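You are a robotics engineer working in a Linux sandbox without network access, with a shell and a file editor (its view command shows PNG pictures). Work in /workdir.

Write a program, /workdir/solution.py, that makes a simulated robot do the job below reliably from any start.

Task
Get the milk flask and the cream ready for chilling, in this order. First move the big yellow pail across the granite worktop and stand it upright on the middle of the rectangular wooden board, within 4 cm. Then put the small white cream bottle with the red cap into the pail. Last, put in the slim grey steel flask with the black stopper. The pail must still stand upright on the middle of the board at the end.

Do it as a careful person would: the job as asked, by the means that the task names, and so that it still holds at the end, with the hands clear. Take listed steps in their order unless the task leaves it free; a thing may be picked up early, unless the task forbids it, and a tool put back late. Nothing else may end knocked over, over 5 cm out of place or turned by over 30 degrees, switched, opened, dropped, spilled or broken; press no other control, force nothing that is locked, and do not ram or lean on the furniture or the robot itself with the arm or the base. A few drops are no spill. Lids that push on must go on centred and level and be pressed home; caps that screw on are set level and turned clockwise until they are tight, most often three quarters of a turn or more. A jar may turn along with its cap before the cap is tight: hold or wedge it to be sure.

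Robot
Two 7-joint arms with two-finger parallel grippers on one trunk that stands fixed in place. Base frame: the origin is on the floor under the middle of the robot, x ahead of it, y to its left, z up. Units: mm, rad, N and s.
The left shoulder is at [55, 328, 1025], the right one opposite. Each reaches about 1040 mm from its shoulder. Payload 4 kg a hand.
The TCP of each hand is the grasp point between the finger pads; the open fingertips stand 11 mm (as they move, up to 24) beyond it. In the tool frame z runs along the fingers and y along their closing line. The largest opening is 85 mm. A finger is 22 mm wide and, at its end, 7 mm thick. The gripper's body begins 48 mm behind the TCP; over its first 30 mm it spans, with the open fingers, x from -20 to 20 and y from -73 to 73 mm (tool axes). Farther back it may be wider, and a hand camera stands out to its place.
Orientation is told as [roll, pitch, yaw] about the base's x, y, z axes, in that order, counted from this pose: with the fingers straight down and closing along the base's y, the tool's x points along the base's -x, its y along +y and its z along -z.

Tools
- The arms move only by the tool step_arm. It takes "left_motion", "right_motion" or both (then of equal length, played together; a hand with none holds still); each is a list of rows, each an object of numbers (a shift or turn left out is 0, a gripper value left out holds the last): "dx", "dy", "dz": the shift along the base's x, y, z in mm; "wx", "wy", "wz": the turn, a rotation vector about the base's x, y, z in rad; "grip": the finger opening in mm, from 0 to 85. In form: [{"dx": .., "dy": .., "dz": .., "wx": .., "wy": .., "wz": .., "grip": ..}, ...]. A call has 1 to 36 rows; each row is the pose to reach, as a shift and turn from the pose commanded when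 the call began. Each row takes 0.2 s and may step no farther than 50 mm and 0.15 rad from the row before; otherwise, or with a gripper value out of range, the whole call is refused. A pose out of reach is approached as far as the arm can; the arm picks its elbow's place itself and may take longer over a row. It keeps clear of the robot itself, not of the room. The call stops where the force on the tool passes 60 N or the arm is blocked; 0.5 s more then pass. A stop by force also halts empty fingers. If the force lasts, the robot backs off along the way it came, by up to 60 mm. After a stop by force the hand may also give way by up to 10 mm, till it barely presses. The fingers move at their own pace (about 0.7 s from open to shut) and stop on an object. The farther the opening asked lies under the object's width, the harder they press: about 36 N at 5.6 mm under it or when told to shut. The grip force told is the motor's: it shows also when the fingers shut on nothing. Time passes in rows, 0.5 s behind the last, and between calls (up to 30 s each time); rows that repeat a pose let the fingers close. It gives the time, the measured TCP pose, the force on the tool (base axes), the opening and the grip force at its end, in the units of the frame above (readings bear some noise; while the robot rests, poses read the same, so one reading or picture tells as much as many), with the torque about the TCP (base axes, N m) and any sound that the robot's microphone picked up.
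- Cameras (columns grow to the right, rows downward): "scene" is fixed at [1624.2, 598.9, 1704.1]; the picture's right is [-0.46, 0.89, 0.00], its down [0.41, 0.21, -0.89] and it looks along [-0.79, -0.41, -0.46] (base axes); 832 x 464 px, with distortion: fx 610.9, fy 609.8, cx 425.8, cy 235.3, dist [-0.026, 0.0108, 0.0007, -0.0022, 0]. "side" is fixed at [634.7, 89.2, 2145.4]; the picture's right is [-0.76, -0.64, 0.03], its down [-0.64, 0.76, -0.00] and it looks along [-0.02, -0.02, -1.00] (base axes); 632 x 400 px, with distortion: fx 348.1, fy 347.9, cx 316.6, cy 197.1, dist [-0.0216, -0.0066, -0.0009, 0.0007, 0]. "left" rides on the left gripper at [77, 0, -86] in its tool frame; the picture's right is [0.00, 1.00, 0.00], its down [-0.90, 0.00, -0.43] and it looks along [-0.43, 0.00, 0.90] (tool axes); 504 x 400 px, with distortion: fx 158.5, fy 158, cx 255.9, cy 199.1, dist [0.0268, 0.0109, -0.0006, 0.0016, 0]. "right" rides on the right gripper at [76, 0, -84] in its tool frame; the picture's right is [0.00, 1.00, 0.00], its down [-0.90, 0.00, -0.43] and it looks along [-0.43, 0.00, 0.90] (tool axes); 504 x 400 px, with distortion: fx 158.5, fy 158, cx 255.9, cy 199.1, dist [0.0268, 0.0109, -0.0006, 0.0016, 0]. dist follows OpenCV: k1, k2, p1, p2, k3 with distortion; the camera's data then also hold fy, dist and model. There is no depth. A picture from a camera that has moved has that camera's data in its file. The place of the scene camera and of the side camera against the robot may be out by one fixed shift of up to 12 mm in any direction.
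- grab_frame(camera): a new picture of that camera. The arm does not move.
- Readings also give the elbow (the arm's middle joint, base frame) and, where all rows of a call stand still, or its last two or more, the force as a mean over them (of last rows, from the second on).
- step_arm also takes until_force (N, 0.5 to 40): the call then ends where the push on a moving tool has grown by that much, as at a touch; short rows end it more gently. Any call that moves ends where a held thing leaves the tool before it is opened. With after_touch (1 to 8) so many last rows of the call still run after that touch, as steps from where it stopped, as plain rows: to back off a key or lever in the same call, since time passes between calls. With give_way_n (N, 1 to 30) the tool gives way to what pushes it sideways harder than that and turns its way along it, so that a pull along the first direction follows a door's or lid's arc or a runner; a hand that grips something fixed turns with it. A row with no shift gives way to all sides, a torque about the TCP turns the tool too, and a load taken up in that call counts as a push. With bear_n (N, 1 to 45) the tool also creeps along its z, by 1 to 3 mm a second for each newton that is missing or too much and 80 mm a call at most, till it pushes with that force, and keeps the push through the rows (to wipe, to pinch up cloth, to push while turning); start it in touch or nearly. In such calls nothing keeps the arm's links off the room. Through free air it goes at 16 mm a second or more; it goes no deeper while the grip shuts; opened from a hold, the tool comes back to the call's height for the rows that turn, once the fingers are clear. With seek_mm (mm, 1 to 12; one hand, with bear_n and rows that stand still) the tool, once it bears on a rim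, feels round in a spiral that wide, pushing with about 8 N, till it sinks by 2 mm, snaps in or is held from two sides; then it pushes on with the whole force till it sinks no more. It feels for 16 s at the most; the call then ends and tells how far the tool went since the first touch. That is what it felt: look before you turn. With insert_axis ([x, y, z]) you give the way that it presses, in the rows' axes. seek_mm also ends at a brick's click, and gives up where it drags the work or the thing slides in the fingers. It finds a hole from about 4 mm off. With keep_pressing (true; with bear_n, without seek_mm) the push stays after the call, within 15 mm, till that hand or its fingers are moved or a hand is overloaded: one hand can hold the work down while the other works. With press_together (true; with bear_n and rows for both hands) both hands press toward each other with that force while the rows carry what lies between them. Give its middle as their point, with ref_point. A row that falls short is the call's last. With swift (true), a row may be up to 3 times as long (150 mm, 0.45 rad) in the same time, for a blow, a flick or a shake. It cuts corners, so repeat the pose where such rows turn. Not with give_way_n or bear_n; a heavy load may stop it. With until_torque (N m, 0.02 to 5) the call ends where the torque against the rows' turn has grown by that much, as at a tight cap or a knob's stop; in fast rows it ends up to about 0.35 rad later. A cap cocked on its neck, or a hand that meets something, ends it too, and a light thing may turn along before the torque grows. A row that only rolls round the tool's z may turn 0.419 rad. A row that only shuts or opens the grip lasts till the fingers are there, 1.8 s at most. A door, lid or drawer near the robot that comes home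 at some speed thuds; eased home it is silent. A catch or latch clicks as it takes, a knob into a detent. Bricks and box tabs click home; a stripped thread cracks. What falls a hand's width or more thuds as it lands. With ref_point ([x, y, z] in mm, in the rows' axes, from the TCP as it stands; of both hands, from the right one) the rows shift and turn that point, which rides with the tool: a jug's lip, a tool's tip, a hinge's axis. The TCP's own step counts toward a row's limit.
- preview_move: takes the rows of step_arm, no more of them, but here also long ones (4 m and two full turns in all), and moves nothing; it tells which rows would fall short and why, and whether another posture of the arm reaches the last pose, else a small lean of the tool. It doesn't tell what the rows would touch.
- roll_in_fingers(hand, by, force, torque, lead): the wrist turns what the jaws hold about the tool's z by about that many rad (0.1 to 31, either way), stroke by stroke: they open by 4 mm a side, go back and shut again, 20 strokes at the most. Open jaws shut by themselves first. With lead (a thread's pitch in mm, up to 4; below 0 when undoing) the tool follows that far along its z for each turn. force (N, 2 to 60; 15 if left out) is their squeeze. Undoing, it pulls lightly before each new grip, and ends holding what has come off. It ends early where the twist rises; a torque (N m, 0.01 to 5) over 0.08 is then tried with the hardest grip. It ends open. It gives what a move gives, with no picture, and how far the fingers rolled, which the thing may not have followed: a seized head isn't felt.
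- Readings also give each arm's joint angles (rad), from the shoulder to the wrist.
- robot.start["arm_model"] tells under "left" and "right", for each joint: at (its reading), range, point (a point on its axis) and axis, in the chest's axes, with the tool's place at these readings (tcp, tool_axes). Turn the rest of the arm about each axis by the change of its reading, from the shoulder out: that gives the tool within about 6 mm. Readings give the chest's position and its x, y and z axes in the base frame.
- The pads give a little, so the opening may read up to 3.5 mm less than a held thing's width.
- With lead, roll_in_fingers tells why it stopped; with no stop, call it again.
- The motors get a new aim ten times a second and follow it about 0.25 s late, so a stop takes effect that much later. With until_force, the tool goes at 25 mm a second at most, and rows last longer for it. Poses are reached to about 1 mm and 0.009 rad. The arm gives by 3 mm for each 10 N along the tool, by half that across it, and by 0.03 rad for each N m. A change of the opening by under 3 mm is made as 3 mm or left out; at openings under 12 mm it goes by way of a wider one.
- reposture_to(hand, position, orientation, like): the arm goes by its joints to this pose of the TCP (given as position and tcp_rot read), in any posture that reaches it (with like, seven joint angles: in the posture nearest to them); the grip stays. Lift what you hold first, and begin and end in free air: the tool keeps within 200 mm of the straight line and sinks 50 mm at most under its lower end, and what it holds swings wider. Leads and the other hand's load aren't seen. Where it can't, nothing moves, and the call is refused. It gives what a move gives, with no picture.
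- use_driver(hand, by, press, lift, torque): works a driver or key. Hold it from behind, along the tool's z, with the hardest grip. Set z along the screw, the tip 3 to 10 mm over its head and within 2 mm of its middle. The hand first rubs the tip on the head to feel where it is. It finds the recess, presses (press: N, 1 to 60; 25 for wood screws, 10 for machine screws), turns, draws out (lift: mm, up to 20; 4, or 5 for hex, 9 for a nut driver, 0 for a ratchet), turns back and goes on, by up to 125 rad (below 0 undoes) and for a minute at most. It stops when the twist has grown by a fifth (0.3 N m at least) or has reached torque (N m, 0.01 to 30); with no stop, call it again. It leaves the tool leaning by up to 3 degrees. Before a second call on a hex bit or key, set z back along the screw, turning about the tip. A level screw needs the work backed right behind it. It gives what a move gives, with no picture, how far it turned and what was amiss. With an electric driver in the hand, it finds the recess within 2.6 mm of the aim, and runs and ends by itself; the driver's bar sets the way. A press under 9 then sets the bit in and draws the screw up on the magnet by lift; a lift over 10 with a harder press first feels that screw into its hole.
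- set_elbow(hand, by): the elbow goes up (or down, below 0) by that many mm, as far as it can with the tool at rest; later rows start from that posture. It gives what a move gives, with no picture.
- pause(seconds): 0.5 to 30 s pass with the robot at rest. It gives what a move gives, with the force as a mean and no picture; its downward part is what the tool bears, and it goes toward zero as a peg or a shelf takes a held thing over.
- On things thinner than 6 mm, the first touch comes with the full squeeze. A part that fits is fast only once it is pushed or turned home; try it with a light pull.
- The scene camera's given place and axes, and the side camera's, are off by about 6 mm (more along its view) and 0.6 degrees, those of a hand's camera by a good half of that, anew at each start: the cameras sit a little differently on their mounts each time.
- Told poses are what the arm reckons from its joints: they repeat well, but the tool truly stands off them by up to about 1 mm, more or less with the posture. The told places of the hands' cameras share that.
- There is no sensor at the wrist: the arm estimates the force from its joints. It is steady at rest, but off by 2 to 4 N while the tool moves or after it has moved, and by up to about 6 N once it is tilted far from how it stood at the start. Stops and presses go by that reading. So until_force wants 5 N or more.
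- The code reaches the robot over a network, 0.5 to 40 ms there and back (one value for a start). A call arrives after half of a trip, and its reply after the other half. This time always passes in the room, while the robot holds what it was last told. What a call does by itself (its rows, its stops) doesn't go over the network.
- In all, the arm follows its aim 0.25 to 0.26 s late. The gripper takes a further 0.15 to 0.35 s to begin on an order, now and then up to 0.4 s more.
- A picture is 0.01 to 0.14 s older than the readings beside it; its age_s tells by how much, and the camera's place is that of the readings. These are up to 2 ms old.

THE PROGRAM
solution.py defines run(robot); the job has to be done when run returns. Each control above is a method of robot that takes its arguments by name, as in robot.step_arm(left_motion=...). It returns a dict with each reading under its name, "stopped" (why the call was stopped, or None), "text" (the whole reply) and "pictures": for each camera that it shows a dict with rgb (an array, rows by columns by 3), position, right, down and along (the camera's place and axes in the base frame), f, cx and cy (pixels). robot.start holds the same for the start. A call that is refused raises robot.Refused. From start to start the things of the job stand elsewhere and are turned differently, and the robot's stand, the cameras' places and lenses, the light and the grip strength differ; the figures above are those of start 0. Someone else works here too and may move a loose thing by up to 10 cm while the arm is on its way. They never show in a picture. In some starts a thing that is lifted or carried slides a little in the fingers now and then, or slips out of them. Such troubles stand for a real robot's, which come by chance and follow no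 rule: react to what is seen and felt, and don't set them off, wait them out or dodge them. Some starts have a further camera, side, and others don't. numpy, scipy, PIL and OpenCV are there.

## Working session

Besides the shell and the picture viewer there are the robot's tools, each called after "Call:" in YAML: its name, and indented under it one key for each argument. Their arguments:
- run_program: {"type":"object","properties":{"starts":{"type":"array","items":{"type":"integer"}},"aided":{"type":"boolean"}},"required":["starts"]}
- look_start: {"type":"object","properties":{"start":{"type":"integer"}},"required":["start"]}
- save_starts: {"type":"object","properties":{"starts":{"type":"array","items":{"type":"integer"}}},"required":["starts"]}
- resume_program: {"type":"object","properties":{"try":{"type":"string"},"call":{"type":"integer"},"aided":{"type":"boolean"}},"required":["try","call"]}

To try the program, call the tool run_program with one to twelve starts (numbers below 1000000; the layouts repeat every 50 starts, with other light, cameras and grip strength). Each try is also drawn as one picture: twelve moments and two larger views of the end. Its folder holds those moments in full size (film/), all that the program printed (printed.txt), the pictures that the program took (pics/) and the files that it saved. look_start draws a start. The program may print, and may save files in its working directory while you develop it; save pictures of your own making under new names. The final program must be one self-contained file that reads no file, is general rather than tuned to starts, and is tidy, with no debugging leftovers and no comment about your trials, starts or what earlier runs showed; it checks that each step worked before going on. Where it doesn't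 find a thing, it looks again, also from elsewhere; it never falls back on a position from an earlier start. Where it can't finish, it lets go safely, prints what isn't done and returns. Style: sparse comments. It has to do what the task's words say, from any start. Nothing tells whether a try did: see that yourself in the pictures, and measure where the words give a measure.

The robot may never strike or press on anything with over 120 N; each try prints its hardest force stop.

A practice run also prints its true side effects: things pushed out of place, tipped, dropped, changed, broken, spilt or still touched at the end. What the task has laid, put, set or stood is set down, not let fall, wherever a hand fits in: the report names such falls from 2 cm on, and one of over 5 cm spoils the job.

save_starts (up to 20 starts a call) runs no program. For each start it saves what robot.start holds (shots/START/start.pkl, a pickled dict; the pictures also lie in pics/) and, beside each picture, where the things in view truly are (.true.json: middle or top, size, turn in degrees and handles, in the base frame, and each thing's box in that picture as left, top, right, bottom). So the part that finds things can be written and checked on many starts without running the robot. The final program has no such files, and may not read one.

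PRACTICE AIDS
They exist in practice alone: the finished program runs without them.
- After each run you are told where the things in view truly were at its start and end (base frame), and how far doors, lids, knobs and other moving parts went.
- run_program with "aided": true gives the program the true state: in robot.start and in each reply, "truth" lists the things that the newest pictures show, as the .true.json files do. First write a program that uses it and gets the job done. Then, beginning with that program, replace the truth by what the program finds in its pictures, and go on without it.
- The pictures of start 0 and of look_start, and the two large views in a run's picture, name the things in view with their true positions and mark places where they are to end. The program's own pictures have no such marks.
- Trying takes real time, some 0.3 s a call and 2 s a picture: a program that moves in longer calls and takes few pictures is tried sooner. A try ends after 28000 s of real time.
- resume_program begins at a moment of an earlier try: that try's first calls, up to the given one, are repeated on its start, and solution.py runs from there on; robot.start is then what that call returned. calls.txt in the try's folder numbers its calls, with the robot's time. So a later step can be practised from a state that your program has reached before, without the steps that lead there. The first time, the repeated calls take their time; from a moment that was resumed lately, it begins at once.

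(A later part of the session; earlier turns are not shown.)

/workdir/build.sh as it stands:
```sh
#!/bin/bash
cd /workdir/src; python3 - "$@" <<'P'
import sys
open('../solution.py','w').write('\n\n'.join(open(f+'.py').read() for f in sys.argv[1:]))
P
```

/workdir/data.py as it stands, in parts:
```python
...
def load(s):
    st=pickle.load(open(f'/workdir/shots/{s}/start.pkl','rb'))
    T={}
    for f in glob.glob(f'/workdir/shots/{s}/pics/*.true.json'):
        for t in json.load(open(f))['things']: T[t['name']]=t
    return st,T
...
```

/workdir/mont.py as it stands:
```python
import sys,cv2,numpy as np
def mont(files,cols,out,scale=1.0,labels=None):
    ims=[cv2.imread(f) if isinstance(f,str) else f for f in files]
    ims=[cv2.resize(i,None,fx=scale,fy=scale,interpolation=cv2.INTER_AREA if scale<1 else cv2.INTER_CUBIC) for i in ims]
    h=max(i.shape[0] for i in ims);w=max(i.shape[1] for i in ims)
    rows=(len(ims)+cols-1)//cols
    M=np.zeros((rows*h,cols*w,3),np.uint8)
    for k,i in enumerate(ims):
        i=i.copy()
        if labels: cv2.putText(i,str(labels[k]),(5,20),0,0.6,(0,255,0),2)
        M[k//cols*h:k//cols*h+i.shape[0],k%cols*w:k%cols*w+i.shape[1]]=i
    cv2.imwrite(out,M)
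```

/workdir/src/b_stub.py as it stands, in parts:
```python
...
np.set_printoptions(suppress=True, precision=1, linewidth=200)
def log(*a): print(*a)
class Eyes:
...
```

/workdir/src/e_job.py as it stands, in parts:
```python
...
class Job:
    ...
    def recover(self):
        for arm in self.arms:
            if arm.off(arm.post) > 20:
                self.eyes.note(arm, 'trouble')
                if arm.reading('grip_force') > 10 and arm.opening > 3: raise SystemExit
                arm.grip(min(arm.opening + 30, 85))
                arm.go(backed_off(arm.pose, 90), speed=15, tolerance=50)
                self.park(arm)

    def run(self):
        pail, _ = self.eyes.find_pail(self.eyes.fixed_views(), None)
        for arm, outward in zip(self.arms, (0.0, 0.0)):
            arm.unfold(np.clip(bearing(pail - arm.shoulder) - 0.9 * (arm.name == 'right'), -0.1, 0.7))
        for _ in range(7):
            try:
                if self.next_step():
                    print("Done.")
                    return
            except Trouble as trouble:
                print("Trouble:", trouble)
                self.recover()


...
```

Call:
run_program:
  starts: [0,21]
  aided: true

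```text
start 0: the program ran to its end; ended at 209 s after 150 calls; force stops 0; side effects: none; picture: runs/011_start0/film.png
truly, at the start (base frame, mm): bucket middle [627.0, 311.0, 1032.0], turned -140.0 degrees; wooden board middle [810.0, 81.0, 908.0], turned 40.0 degrees; cream bottle middle [721.0, -206.0, 984.0], turned 29.0 degrees; pail top [627.0, 311.0, 904.0], turned -140.0 degrees; steel flask middle [809.0, -292.0, 1017.0], turned 40.0 degrees; bucket handle middle [541.0, 413.0, 1138.0], turned to 93.0 degrees (shut 93.0, open -93.0); oven temperature knob middle [376.0, -417.0, 792.0], turned to 0.0 degrees (shut 0.0, open 255.0); oven timer knob middle [478.0, -331.0, 792.0], turned to 0.0 degrees (shut 0.0, open 240.0); black scarf middle [233.0, 624.0, 946.0], its own corners [[237.0, 806.0, 903.0], [110.0, 648.0, 846.0], [234.0, 502.0, 851.0], [401.0, 593.0, 906.0]], 46% lying open; lid middle [721.0, -206.0, 1063.0], turned 29.0 degrees; oven function knob middle [270.0, -506.0, 792.0], turned to 0.0 degrees (shut 0.0, open 120.0); bombilla straw middle [682.0, 585.0, 990.0], turned 62.0 degrees; steel flask stopper middle [809.0, -292.0, 1127.0], turned 40.0 degrees
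truly, at the end (base frame, mm): bucket middle [802.0, 72.0, 1048.0], turned -162.0 degrees; wooden board middle [810.0, 81.0, 908.0], turned 40.0 degrees; cream bottle middle [827.0, 30.0, 1004.0], turned 36.0 degrees; pail top [802.0, 72.0, 920.0], turned -162.0 degrees; steel flask middle [808.0, 114.0, 1037.0], turned 73.0 degrees; bucket handle middle [761.0, 198.0, 1154.0], turned to 93.0 degrees (shut 93.0, open -93.0); steel flask stopper middle [808.0, 114.0, 1147.0], turned 73.0 degrees
truly, parts that move: bucket handle turns from 93 (shut) to -93 (open) degrees: 93 at the start, 93 to 93 on the way, 93 at the end; oven temperature knob turns from 0 (shut) to 255 (open) degrees: 0 at the start, 0 to 0 on the way, 0 at the end; oven timer knob turns from 0 (shut) to 240 (open) degrees: 0 at the start, 0 to 0 on the way, 0 at the end; oven function knob turns from 0 (shut) to 120 (open) degrees: 0 at the start, 0 to 0 on the way, 0 at the end; kettle switch turns from 0 (shut) to 14 (open) degrees: 0 at the start, 0 to 0 on the way, 0 at the end; kettle lid turns from 0 (shut) to 82 (open) degrees: -0 at the start, -0 to -0 on the way, -0 at the end
 984.0] tilt 0 900.0 in tool [-0.6  0.  11. ] op 33.1 F [-2.5  0.9  1.6] q [ 0.5  0.9 -0.5  0.7  0.6  0.9 -0.2]
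    cream bottle lifted t 147.7 [722.0, -207.0, 1032.0] tilt 1 948.0 in tool [-0.5 -0.3 11. ] op 33.1 F [-1.9  0.1 -0.8] q [ 0.6  0.9 -0.5  0.5  0.5  1.  -0.1]
route room 21 tilt 9
    cream bottle over t 153.1 [747.0, 64.0, 1294.0] tilt 9 1205.0 in tool [-0.9  0.3 12.1] op 33.1 F [-3.3  0.4 -2.3] q [ 0.2  0.6 -0.6  0.3  0.3  1.4  0.2]
    cream bottle low t 158.4 [827.0, 29.0, 1017.0] tilt 0 933.0 in tool [-0.8  0.7 11.3] op 33.1 F [-2.   0.3  0.3] q [ 0.1  0.9 -0.6  0.7  0.4  0.9  0.1]
set down None [-0.5  0.2  1.4] [-1.3  2.4  4.4]
    cream bottle opened t 162.7 [827.0, 30.0, 1004.0] tilt 0 920.0 in tool [-1.4 -0.7 12.3] op 51.9 F [-1.9  2.1  1.8] q [ 0.1  0.8 -0.6  0.8  0.4  0.8  0.1]
    cream bottle left t 165.6 [827.0, 30.0, 1004.0] tilt 0 920.0 in tool [-27.1  -0.6 156.6] op 51.9 F [-1.2 -0.1  1. ] q [ 0.   0.6 -0.7  0.8  0.3  1.1  0.1]
square left [-0.6 -0.3 -0.4  1.5 -0.3  1.1  0.2] [ 0.  -0.2 -0.   1.5 -0.   1.1  0. ]
SURVEY ('bucket', [802.0, 72.0, 1048.0], 0) ('wooden', [810.0, 81.0, 908.0], 0) ('cream ', [827.0, 30.0, 1004.0], 0) ('steel ', [809.0, -292.0, 1017.0], 0)
plan steel flask ideal 17.8 direct 17.8
carry steel flask right pitch 41 skews 0 6 [806.4 113.8 920. ] room 18 drop 0
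    steel flask shut t 186.2 [809.0, -292.0, 1018.0] tilt 0 900.0 in tool [ 1.9 -1.7  1.7] op 67.6 F [2.4 0.3 0.5] q [ 0.   0.5 -0.   1.2  0.   0.5 -0. ]
    steel flask lifted t 188.1 [809.0, -291.0, 1066.0] tilt 0 948.0 in tool [ 1.3 -0.8  1.8] op 67.6 F [ 2.8 -0.4 -7.4] q [ 0.   0.5 -0.   1.1  0.   0.7 -0. ]
route room 15 tilt 13
    steel flask over t 194.1 [721.0, 62.0, 1326.0] tilt 13 1200.0 in tool [ 2.1 -1.5  1.3] op 67.6 F [ 3.2 -0.5 -7.2] q [ 0.4  0.6 -0.2  0.3 -0.   1.2  0.1]
    steel flask low t 199.6 [807.0, 115.0, 1052.0] tilt 0 934.0 in tool [ 1.3 -1.4  1.2] op 67.6 F [ 2.9  0.2 -6.8] q [ 0.5  0.9 -0.1  0.4  0.   1.   0.1]
set down None [ 0.2 -0.8  0.5] [ 0.7 -1.1 -2.6]
    steel flask opened t 203.1 [808.0, 114.0, 1037.0] tilt 0 920.0 in tool [3.5 0.4 1. ] op 85.3 F [ 2.   1.1 -1.1] q [ 0.5  0.9 -0.1  0.5  0.   0.9  0.1]
    steel flask left t 205.8 [808.0, 114.0, 1037.0] tilt 0 920.0 in tool [-26.7   0.6 148.4] op 85.3 F [ 2.  -0.4 -2.5] q [ 0.4  0.6 -0.2  0.6 -0.   1.1  0.1]
SURVEY ('bucket', [802.0, 72.0, 1048.0], 0) ('wooden', [810.0, 81.0, 908.0], 0) ('cream ', [827.0, 30.0, 1004.0], 0) ('steel ', [808.0, 114.0, 1037.0], 0)
Done.

start 21: the program ran to its end; ended at 136 s after 89 calls; force stops 0; side effects: none; picture: runs/011_start21/film.png
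truly, at the start (base frame, mm): bucket middle [266.0, 658.0, 1032.0], turned -6.0 degrees; wooden board middle [590.0, 664.0, 908.0], turned -115.0 degrees; cream bottle middle [734.0, 384.0, 984.0], turned 3.0 degrees; pail top [266.0, 658.0, 904.0], turned -6.0 degrees; steel flask middle [982.0, 307.0, 1017.0], turned 25.0 degrees; bucket handle middle [253.0, 526.0, 1138.0], turned to 93.0 degrees (shut 93.0, open -93.0); bombilla straw middle [120.0, 950.0, 990.0], turned 108.0 degrees; steel mate cup middle [111.0, 968.0, 945.0], turned -94.0 degrees; white napkin middle [302.0, 1011.0, 905.0], its own corners [[196.0, 1061.0, 901.0], [236.0, 916.0, 909.0], [408.0, 963.0, 909.0], [370.0, 1107.0, 900.0]], 98% lying open; yerba tin lid middle [72.0, 1050.0, 973.0], turned -94.0 degrees; yerba tin middle [72.0, 1050.0, 938.0], turned -94.0 degrees; letter rack middle [147.0, 1115.0, 1281.0], turned -94.0 degrees; service charge bill middle [155.0, 1114.0, 1296.0], its own corners [[134.0, 1171.0, 1256.0], [126.0, 1061.0, 1256.0], [178.0, 1057.0, 1336.0], [185.0, 1167.0, 1336.0]], 61% lying open; water bill middle [157.0, 1114.0, 1300.0], its own corners [[133.0, 1171.0, 1256.0], [125.0, 1061.0, 1256.0], [182.0, 1057.0, 1344.0], [190.0, 1167.0, 1344.0]], 63% lying open; back left burner knob middle [598.0, -322.0, 792.0], turned to 0.0 degrees (shut 0.0, open 180.0); centre burner knob middle [592.0, -402.0, 792.0], turned to 0.0 degrees (shut 0.0, open 180.0)
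truly, at the end (base frame, mm): bucket middle [596.0, 662.0, 1048.0], turned -14.0 degrees; wooden board middle [590.0, 664.0, 908.0], turned -115.0 degrees; cream bottle middle [591.0, 712.0, 1004.0], turned 46.0 degrees; pail top [596.0, 662.0, 920.0], turned -14.0 degrees; steel flask middle [642.0, 641.0, 1037.0], turned 49.0 degrees; bucket handle middle [563.0, 533.0, 1154.0], turned to 93.0 degrees (shut 93.0, open -93.0); steel flask stopper middle [642.0, 641.0, 1147.0], turned 49.0 degrees; lid middle [591.0, 712.0, 1083.0], turned 46.0 degrees
truly, parts that move: bucket handle turns from 93 (shut) to -93 (open) degrees: 93 at the start, 93 to 93 on the way, 93 at the end; back left burner knob turns from 0 (shut) to 180 (open) degrees: 0 at the start, 0 to 0 on the way, 0 at the end; centre burner knob turns from 0 (shut) to 180 (open) degrees: 0 at the start, 0 to 0 on the way, 0 at the end; front left burner knob turns from 0 (shut) to 180 (open) degrees: 0 at the start, 0 to 0 on the way, 0 at the end; back right burner knob turns from 0 (shut) to 180 (open) degrees: 0 at the start, 0 to 0 on the way, 0 at the end; kettle switch turns from 0 (shut) to 14 (open) degrees: 0 at the start, 0 to 0 on the way, 0 at the end; kettle lid turns from 0 (shut) to 82 (open) degrees: -0 at the start, -0 to -0 on the way, -0 at the end; oven timer knob turns from 0 (shut) to 240 (open) degrees: 0 at the start, 0 to 0 on the way, 0 at the end
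.0, 984.0] tilt 0 900.0 in tool [ 0.1  0.1 10.6] op 33.1 F [-0.7  0.1  0.5] q [-0.3  0.5 -0.3  1.2  0.2  0.9 -0.2]
    cream bottle lifted t 71.1 [734.0, 384.0, 1033.0] tilt 0 949.0 in tool [ 0.3  0.4 10.8] op 33.1 F [-0.6  1.6 -4.2] q [-0.3  0.5 -0.3  1.1  0.2  1.  -0.1]
route room 20 tilt 3
    cream bottle over t 77.3 [526.0, 663.0, 1295.0] tilt 4 1209.0 in tool [-0.2 -0.3 10.4] op 33.1 F [-0.1  0.2 -4.5] q [-0.5  0.5 -0.1  0.3  0.3  1.8 -0.2]
    cream bottle low t 82.5 [591.0, 711.0, 1018.0] tilt 0 934.0 in tool [-0.1  0.1 11.4] op 33.1 F [ 0.5  0.1 -3.4] q [-0.6  0.5 -0.1  1.2  0.3  1.  -0.4]
set down None [-0.5  0.2  0.5] [1.1 1.8 1.7]
    cream bottle opened t 87.0 [591.0, 712.0, 1004.0] tilt 0 920.0 in tool [ 0.2 -0.3 12. ] op 51.9 F [ 1.   0.9 -0.7] q [-0.6  0.5 -0.1  1.3  0.3  0.9 -0.4]
    cream bottle left t 89.8 [591.0, 712.0, 1004.0] tilt 0 920.0 in tool [-27.4  -0.7 156.5] op 51.9 F [ 0.9  0.4 -1.4] q [-0.6  0.3 -0.1  1.   0.2  1.3 -0.3]
SURVEY ('bucket', [596.0, 662.0, 1048.0], 0) ('wooden', [590.0, 664.0, 908.0], 0) ('cream ', [591.0, 712.0, 1004.0], 0) ('steel ', [982.0, 307.0, 1017.0], 0)
plan steel flask ideal 15.5 direct 14.2
carry steel flask left pitch 33 skews 0 -6 [640.8 642.1 920. ] room 15 drop 0
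    steel flask shut t 108.4 [982.0, 307.0, 1018.0] tilt 0 900.0 in tool [ 1.5 -0.1  1.2] op 66.7 F [-0.9  0.  -0.1] q [-0.1  1.  -0.5  0.5  0.5  0.7 -0.2]
    steel flask lifted t 111.1 [980.0, 307.0, 1068.0] tilt 1 950.0 in tool [1.3 0.1 1.1] op 66.7 F [-0.2  1.7 -3.6] q [-0.   1.  -0.5  0.2  0.5  0.9 -0.1]
route room 15 tilt 1
    steel flask over t 117.6 [642.0, 641.0, 1328.0] tilt 1 1210.0 in tool [ 1.3 -0.2  1.1] op 66.7 F [ 0.7 -0.5 -4.3] q [-0.8  0.4 -0.6  0.6  0.3  1.2  0. ]
    steel flask low t 122.6 [641.0, 642.0, 1053.0] tilt 0 935.0 in tool [ 1.4 -0.4  1.8] op 66.7 F [ 0.3  0.5 -3.8] q [-1.   0.3 -0.6  1.6  0.2  0.3  0. ]
set down None [-0.  -0.7  0.6] [ 1.  -0.7  1.8]
    steel flask opened t 127.5 [642.0, 641.0, 1037.0] tilt 0 920.0 in tool [2.2 0.9 2. ] op 85.3 F [ 1.3 -0.2 -1. ] q [-1.   0.3 -0.6  1.7  0.2  0.2 -0. ]
    steel flask left t 130.3 [642.0, 641.0, 1037.0] tilt 0 920.0 in tool [-26.    1.  147.4] op 85.3 F [ 0.8 -0.6 -2. ] q [-1.6 -0.  -0.9  1.7 -0.5  0.6  0.6]
square left [-1.8 -0.3 -0.6  1.5 -0.5  1.2  0.5] [-0.7 -0.2  0.   1.5 -0.   1.1  0. ]
SURVEY ('bucket', [596.0, 662.0, 1048.0], 0) ('wooden', [590.0, 664.0, 908.0], 0) ('cream ', [591.0, 712.0, 1004.0], 0) ('steel ', [642.0, 641.0, 1037.0], 0)
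Done.
```

```bash
cd /workdir && ls runs && head -30 runs/011_start0/printed.txt | cut -c1-200; echo; head -12 runs/011_start21/printed.txt | cut -c1-200
```

```text
005_start0
006_start0
007_start0
008_start1
009_start3
010_start0
010_start1
011_start0
011_start21
square left [-2.2  0.3 -2.5  1.4  0.4  1.1 -0.3] [ 0.  -0.2 -0.   1.5 -0.   1.1  0. ]
square right [ 1.1 -0.4  0.6  1.5  0.6  1.2 -0.5] [-0.  -0.2  0.   1.5  0.   1.1  0. ]
SURVEY ('bucket', [627.0, 311.0, 1032.0], 0) ('wooden', [810.0, 81.0, 908.0], 0) ('cream ', [721.0, -206.0, 984.0], 0) ('steel ', [809.0, -292.0, 1017.0], 0)
haul left (50, 17, 0.19) 1 [-100. -120. -230.] [810.  81. 916.]
    pail shut t 37.5 [631.0, 313.0, 1033.0] tilt 0 900.0 in tool [ -80.  -118.9  101.8] op 11.6 F [-2.9  1.4  0.4] q [ 0.2  0.2 -0.3  1.6  0.4  0.8 -0.4]
    pail lifted t 40.4 [626.0, 312.0, 1082.0] tilt 0 949.0 in tool [-95.1 -93.9 112.4] op 9.9 F [-3.8  3.  -2.3] q [ 0.3  0.2 -0.3  1.4  0.6  1.  -0.4]
    pail over t 44.5 [811.0, 82.0, 1082.0] tilt 1 946.0 in tool [-94.8 -93.8 112.5] op 9.9 F [-2.9  2.5 -3.6] q [ 0.5  0.7 -0.3  0.6  0.6  1.2 -0.1]
    pail down t 47.5 [809.0, 77.0, 1053.0] tilt 2 912.0 in tool [ -86.2 -109.2  104.3] op 10.7 F [-3.6 -2.1  4. ] q [ 0.4  0.7 -0.4  0.7  0.5  1.1 -0.1]
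    pail left t 52.1 [802.0, 72.0, 1048.0] tilt 0 916.0 in tool [-112.5 -100.5  179.4] op 43.5 F [-1.7  0.6  0.3] q [ 0.4  0.7 -0.4  0.5  0.4  1.3 -0.1]
SURVEY ('bucket', [802.0, 72.0, 1048.0], 0) ('wooden', [810.0, 81.0, 908.0], 0) ('cream ', [721.0, -206.0, 984.0], 0) ('steel ', [809.0, -292.0, 1017.0], 0)
plan cream bottle ideal 20.8 direct 20.8
carry cream bottle left pitch 47 skews 0 -12 [826.5  29.6 920. ] room 19 drop 0
    cream bottle shut t 70.1 [721.0, -206.0, 984.0] tilt 0 900.0 in tool [-0.2  0.3  9.8] op 33.1 F [-2.2  1.1  4.1] q [ 0.5  0.9 -0.5  0.7  0.5  0.9 -0.2]
Trouble: the left hand did not get there (stopped in row 7 (left hand): the held thing left the tool; the commanded pose is now the measured one)
    trouble t 71.9 [802.0, 72.0, 1048.0] tilt 0 916.0 in tool [-126.7 -266.2  -19.8] op 11.3 F [-1.1  0.7  0.6] q [ 0.6  0.9 -0.5  0.5  0.5  1.  -0.1]
SURVEY ('bucket', [802.0, 72.0, 1048.0], 0) ('wooden', [810.0, 81.0, 908.0], 0) ('cream ', [723.0, -206.0, 984.0], 0) ('steel ', [809.0, -292.0, 1017.0], 0)
plan cream bottle ideal 20.8 direct 20.8
carry cream bottle left pitch 47 skews 0 -12 [826.5  29.6 920. ] room 19 drop 0
    cream bottle shut t 93.9 [723.0, -206.0, 984.0] tilt 0 900.0 in tool [-0.1 -0.2 10. ] op 33.1 F [-1.8  1.   2.2] q [ 0.5  0.9 -0.5  0.7  0.5  0.9 -0.2]
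Trouble: the left hand did not get there (stopped in row 6 (left hand): the held thing left the tool; the commanded pose is now the measured one)
    trouble t 95.5 [802.0, 72.0, 1048.0] tilt 0 916.0 in tool [-120.6 -266.2  -27.5] op 0.0 F [-1.1  0.3  0.3] q [ 0.6  0.9 -0.5  0.5  0.5  1.  -0.2]
SURVEY ('bucket', [802.0, 72.0, 1048.0], 0) ('wooden', [810.0, 81.0, 908.0], 0) ('cream ', [724.0, -210.0, 984.0], 0) ('steel ', [809.0, -292.0, 1017.0], 0)
plan cream bottle ideal 20.8 direct 20.8
carry cream bottle left pitch 47 skews 0 -12 [826.5  29.6 920. ] room 19 drop 0
    cream bottle shut t 119.5 [724.0, -210.0, 984.0] tilt 0 900.0 in tool [-0.7  0.4 10.5] op 33.1 F [-3.2  2.1  1.6] q [ 0.5  0.9 -0.5  0.7  0.5  0.9 -0.2]
    cream bottle lifted t 121.4 [723.0, -210.0, 1032.0] tilt 0 948.0 in tool [-0.8 -0.1 10.6] op 33.1 F [-1.8  0.1 -1.1] q [ 0.6  0.9 -0.5  0.5  0.5  1.  -0.1]
route room 21 tilt 9
Trouble: the left hand did not get there (stopped in row 4 (left hand): the held thing left the tool; the commanded pose is now the measured one)
    trouble t 122.9 [802.0, 72.0, 1048.0] tilt 0 916.0 in tool [-143.8 -257.6   22.6] op 0.0 F [-3.1  1.4  3. ] q [ 0.6  0.9 -0.5  0.5  0.5  1.1 -0.1]
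SURVEY ('bucket', [802.0, 72.0, 1048.0], 0) ('wooden', [810.0, 81.0, 908.0], 0) ('cream ', [722.0, -207.0, 984.0], 0) ('steel ', [809.0, -292.0, 1017.0], 0)

square left [-1.5 -0.3 -0.5  1.5 -0.4  1.1  0.3] [-0.7 -0.2  0.   1.5  0.   1.1 -0. ]
square right [ 2.1  0.5  2.6  1.5 -0.9  1.5  0.7] [ 0.5 -0.2 -0.   1.5  0.   1.1  0. ]
SURVEY ('bucket', [266.0, 658.0, 1032.0], 0) ('wooden', [590.0, 664.0, 908.0], 0) ('cream ', [734.0, 384.0, 984.0], 0) ('steel ', [982.0, 307.0, 1017.0], 0)
haul left (50, 17, 0.19) -1 [-216. -226.  -96.] [590. 664. 916.]
    pail shut t 36.2 [267.0, 657.0, 1033.0] tilt 0 900.0 in tool [-83.8 117.  101.4] op 8.4 F [-1.2  1.5 -0.4] q [-0.6 -0.2  0.9  1.9 -0.4  0.9  0.7]
    pail lifted t 39.1 [268.0, 657.0, 1083.0] tilt 1 946.0 in tool [-94.5  96.5 111.4] op 8.1 F [ 0.7 -0.8 -6.2] q [-0.6 -0.2  1.   1.7 -0.5  1.2  0.8]
    pail over t 44.3 [599.0, 680.0, 1060.0] tilt 7 911.0 in tool [-94.4  79.8 139.4] op 8.4 F [ 0.3  0.1 -3.7] q [-0.4  0.3  0.8  1.4 -0.8  1.   0.4]
    pail down t 47.3 [596.0, 662.0, 1049.0] tilt 0 916.0 in tool [-90.1 116.8 108.2] op 9.3 F [2.6 0.6 7.5] q [-0.3  0.3  0.8  1.4 -0.6  0.9  0.4]
    pail left t 51.9 [596.0, 662.0, 1048.0] tilt 0 916.0 in tool [-99.2 129.7 182.2] op 44.4 F [ 1.9 -0.2 -1.7] q [-0.2  0.2  0.8  1.3 -0.4  1.1  0.3]
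square left [-0.  -0.3  0.4  1.5  0.3  1.1 -0.3] [-0.7 -0.2  0.   1.5  0.   1.1 -0. ]
SURVEY ('bucket', [596.0, 662.0, 1048.0], 0) ('wooden', [590.0, 664.0, 908.0], 0) ('cream ', [734.0, 384.0, 984.0], 0) ('steel ', [982.0, 307.0, 1017.0], 0)
plan cream bottle ideal 17.9 direct 17.9
```

```bash
cd /workdir && cat > dv.py <<'E'
import pickle,glob,sys,numpy as np,cv2
from mont import mont
np.set_printoptions(suppress=True,precision=1,linewidth=200)
def frames(run):
    return [pickle.load(open(f,'rb')) for f in sorted(glob.glob(f'/workdir/runs/{run}/d*.pkl'))]
def bgr(p): return p['rgb'][...,::-1].copy()
E
python3 - <<'E'
from dv import *
ims=[];L=[]
for run in ('011_start0','011_start21'):
    F=[f for f in frames(run) if f['tag']=='survey']
    for f in (F[0],F[-1]):
        for c in ('left','right','side'):
            im=bgr(f['pictures'][c]); ims.append(im[:, :504] if c!='side' else im[:,64:568]); L.append(run[4:]+c)
mont(ims,3,'v/a.png',1,L)
E
```

```text
(no output)
```

View /workdir/v/a.png

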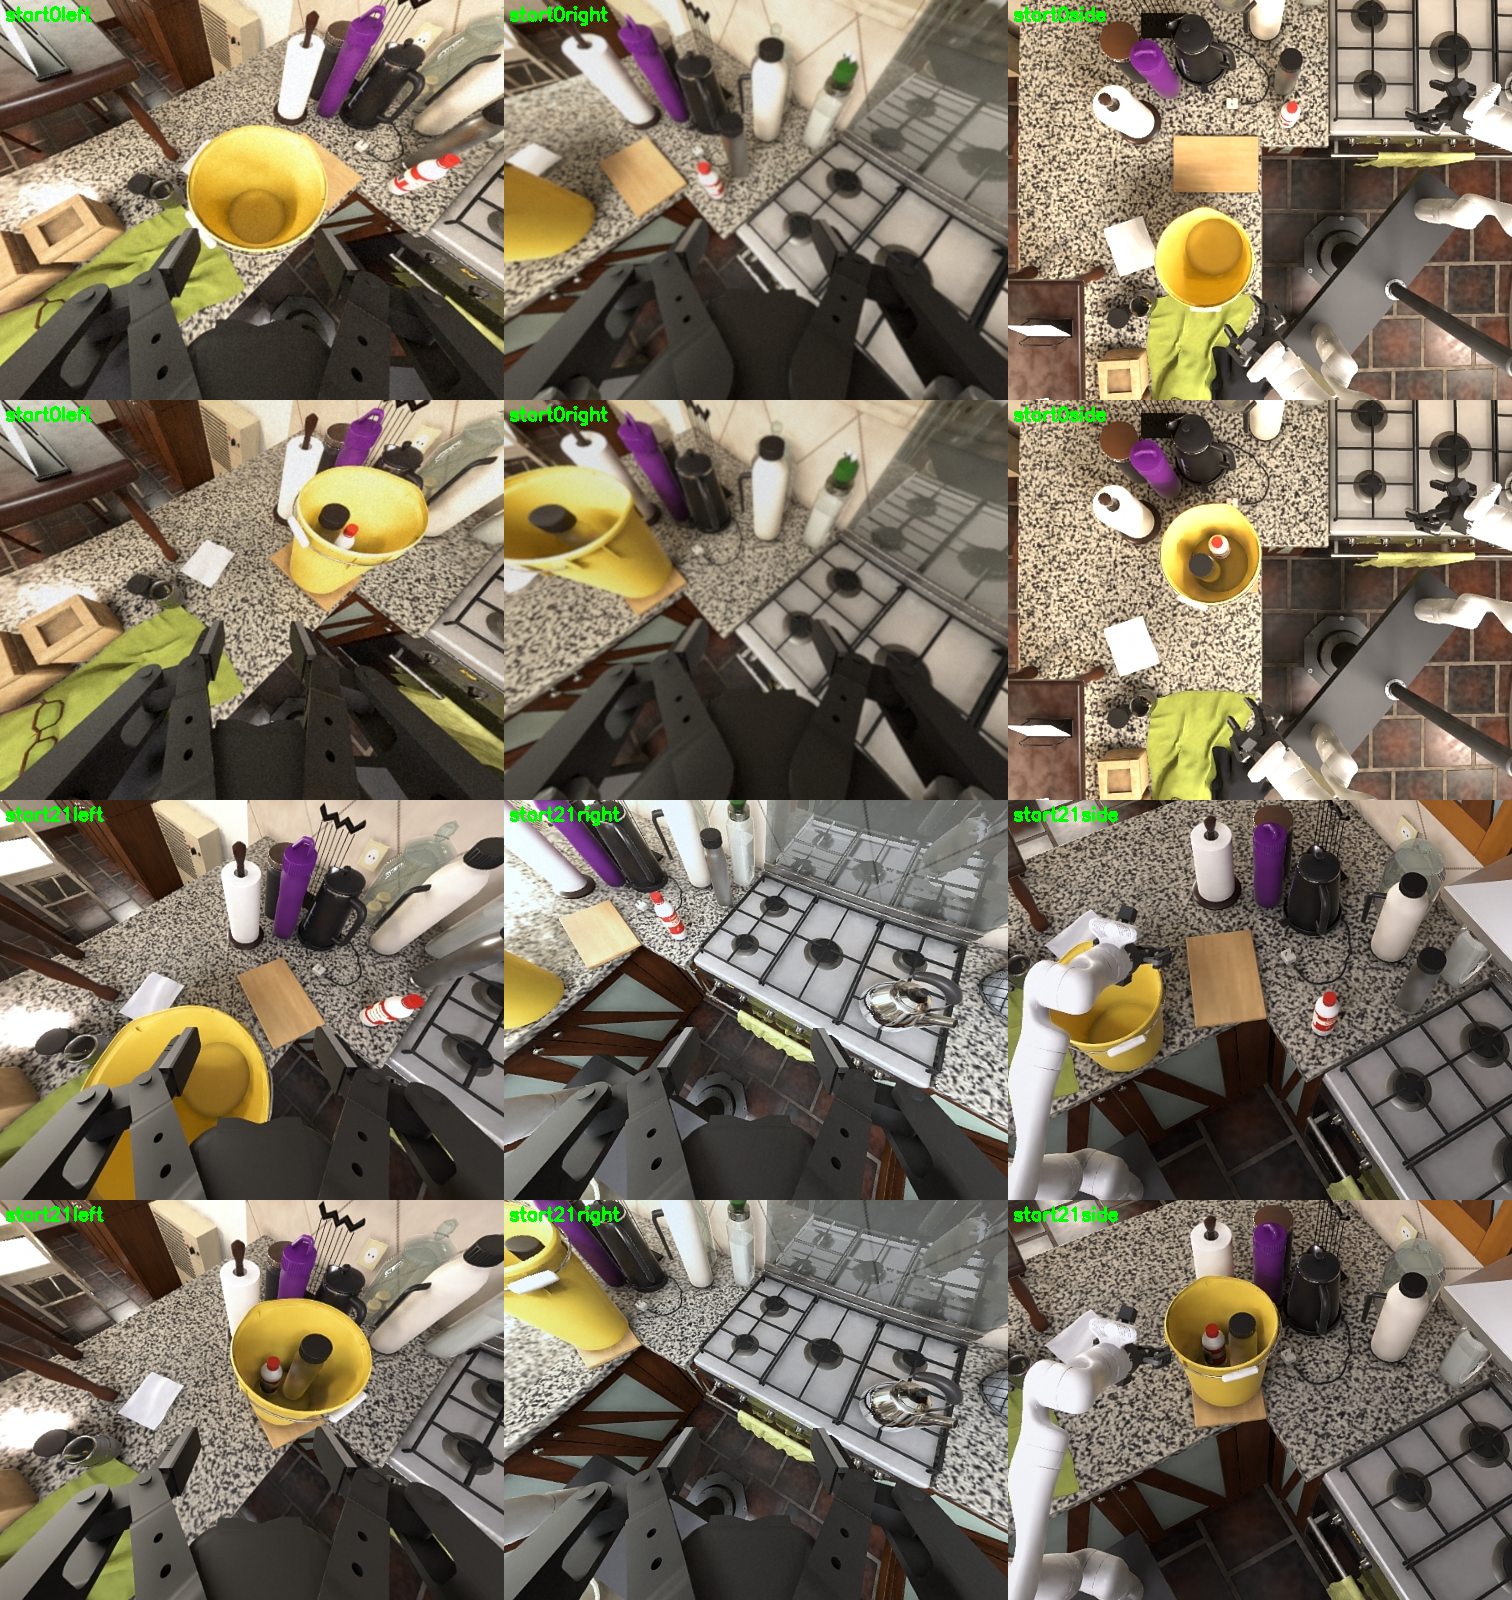

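```bash
cd /workdir
python3 - <<'E'
p='src/b_stub.py'; s=open(p).read()
s=s.replace("def log(*a): print(*a)","def log(*a): print(*a, file=open('log.txt','a'))")
open(p,'w').write(s)
p='src/e_job.py'; s=open(p).read()
s=s.replace('''print("Trouble:", trouble)''','''log("Trouble:", trouble)''').replace('range(7)','range(12)')
s=s.replace("raise SystemExit","raise RuntimeError('held')")
open(p,'w').write(s)
E
./build.sh a_head c_plan b_stub d_arm e_job
```

```text
(no output)
```

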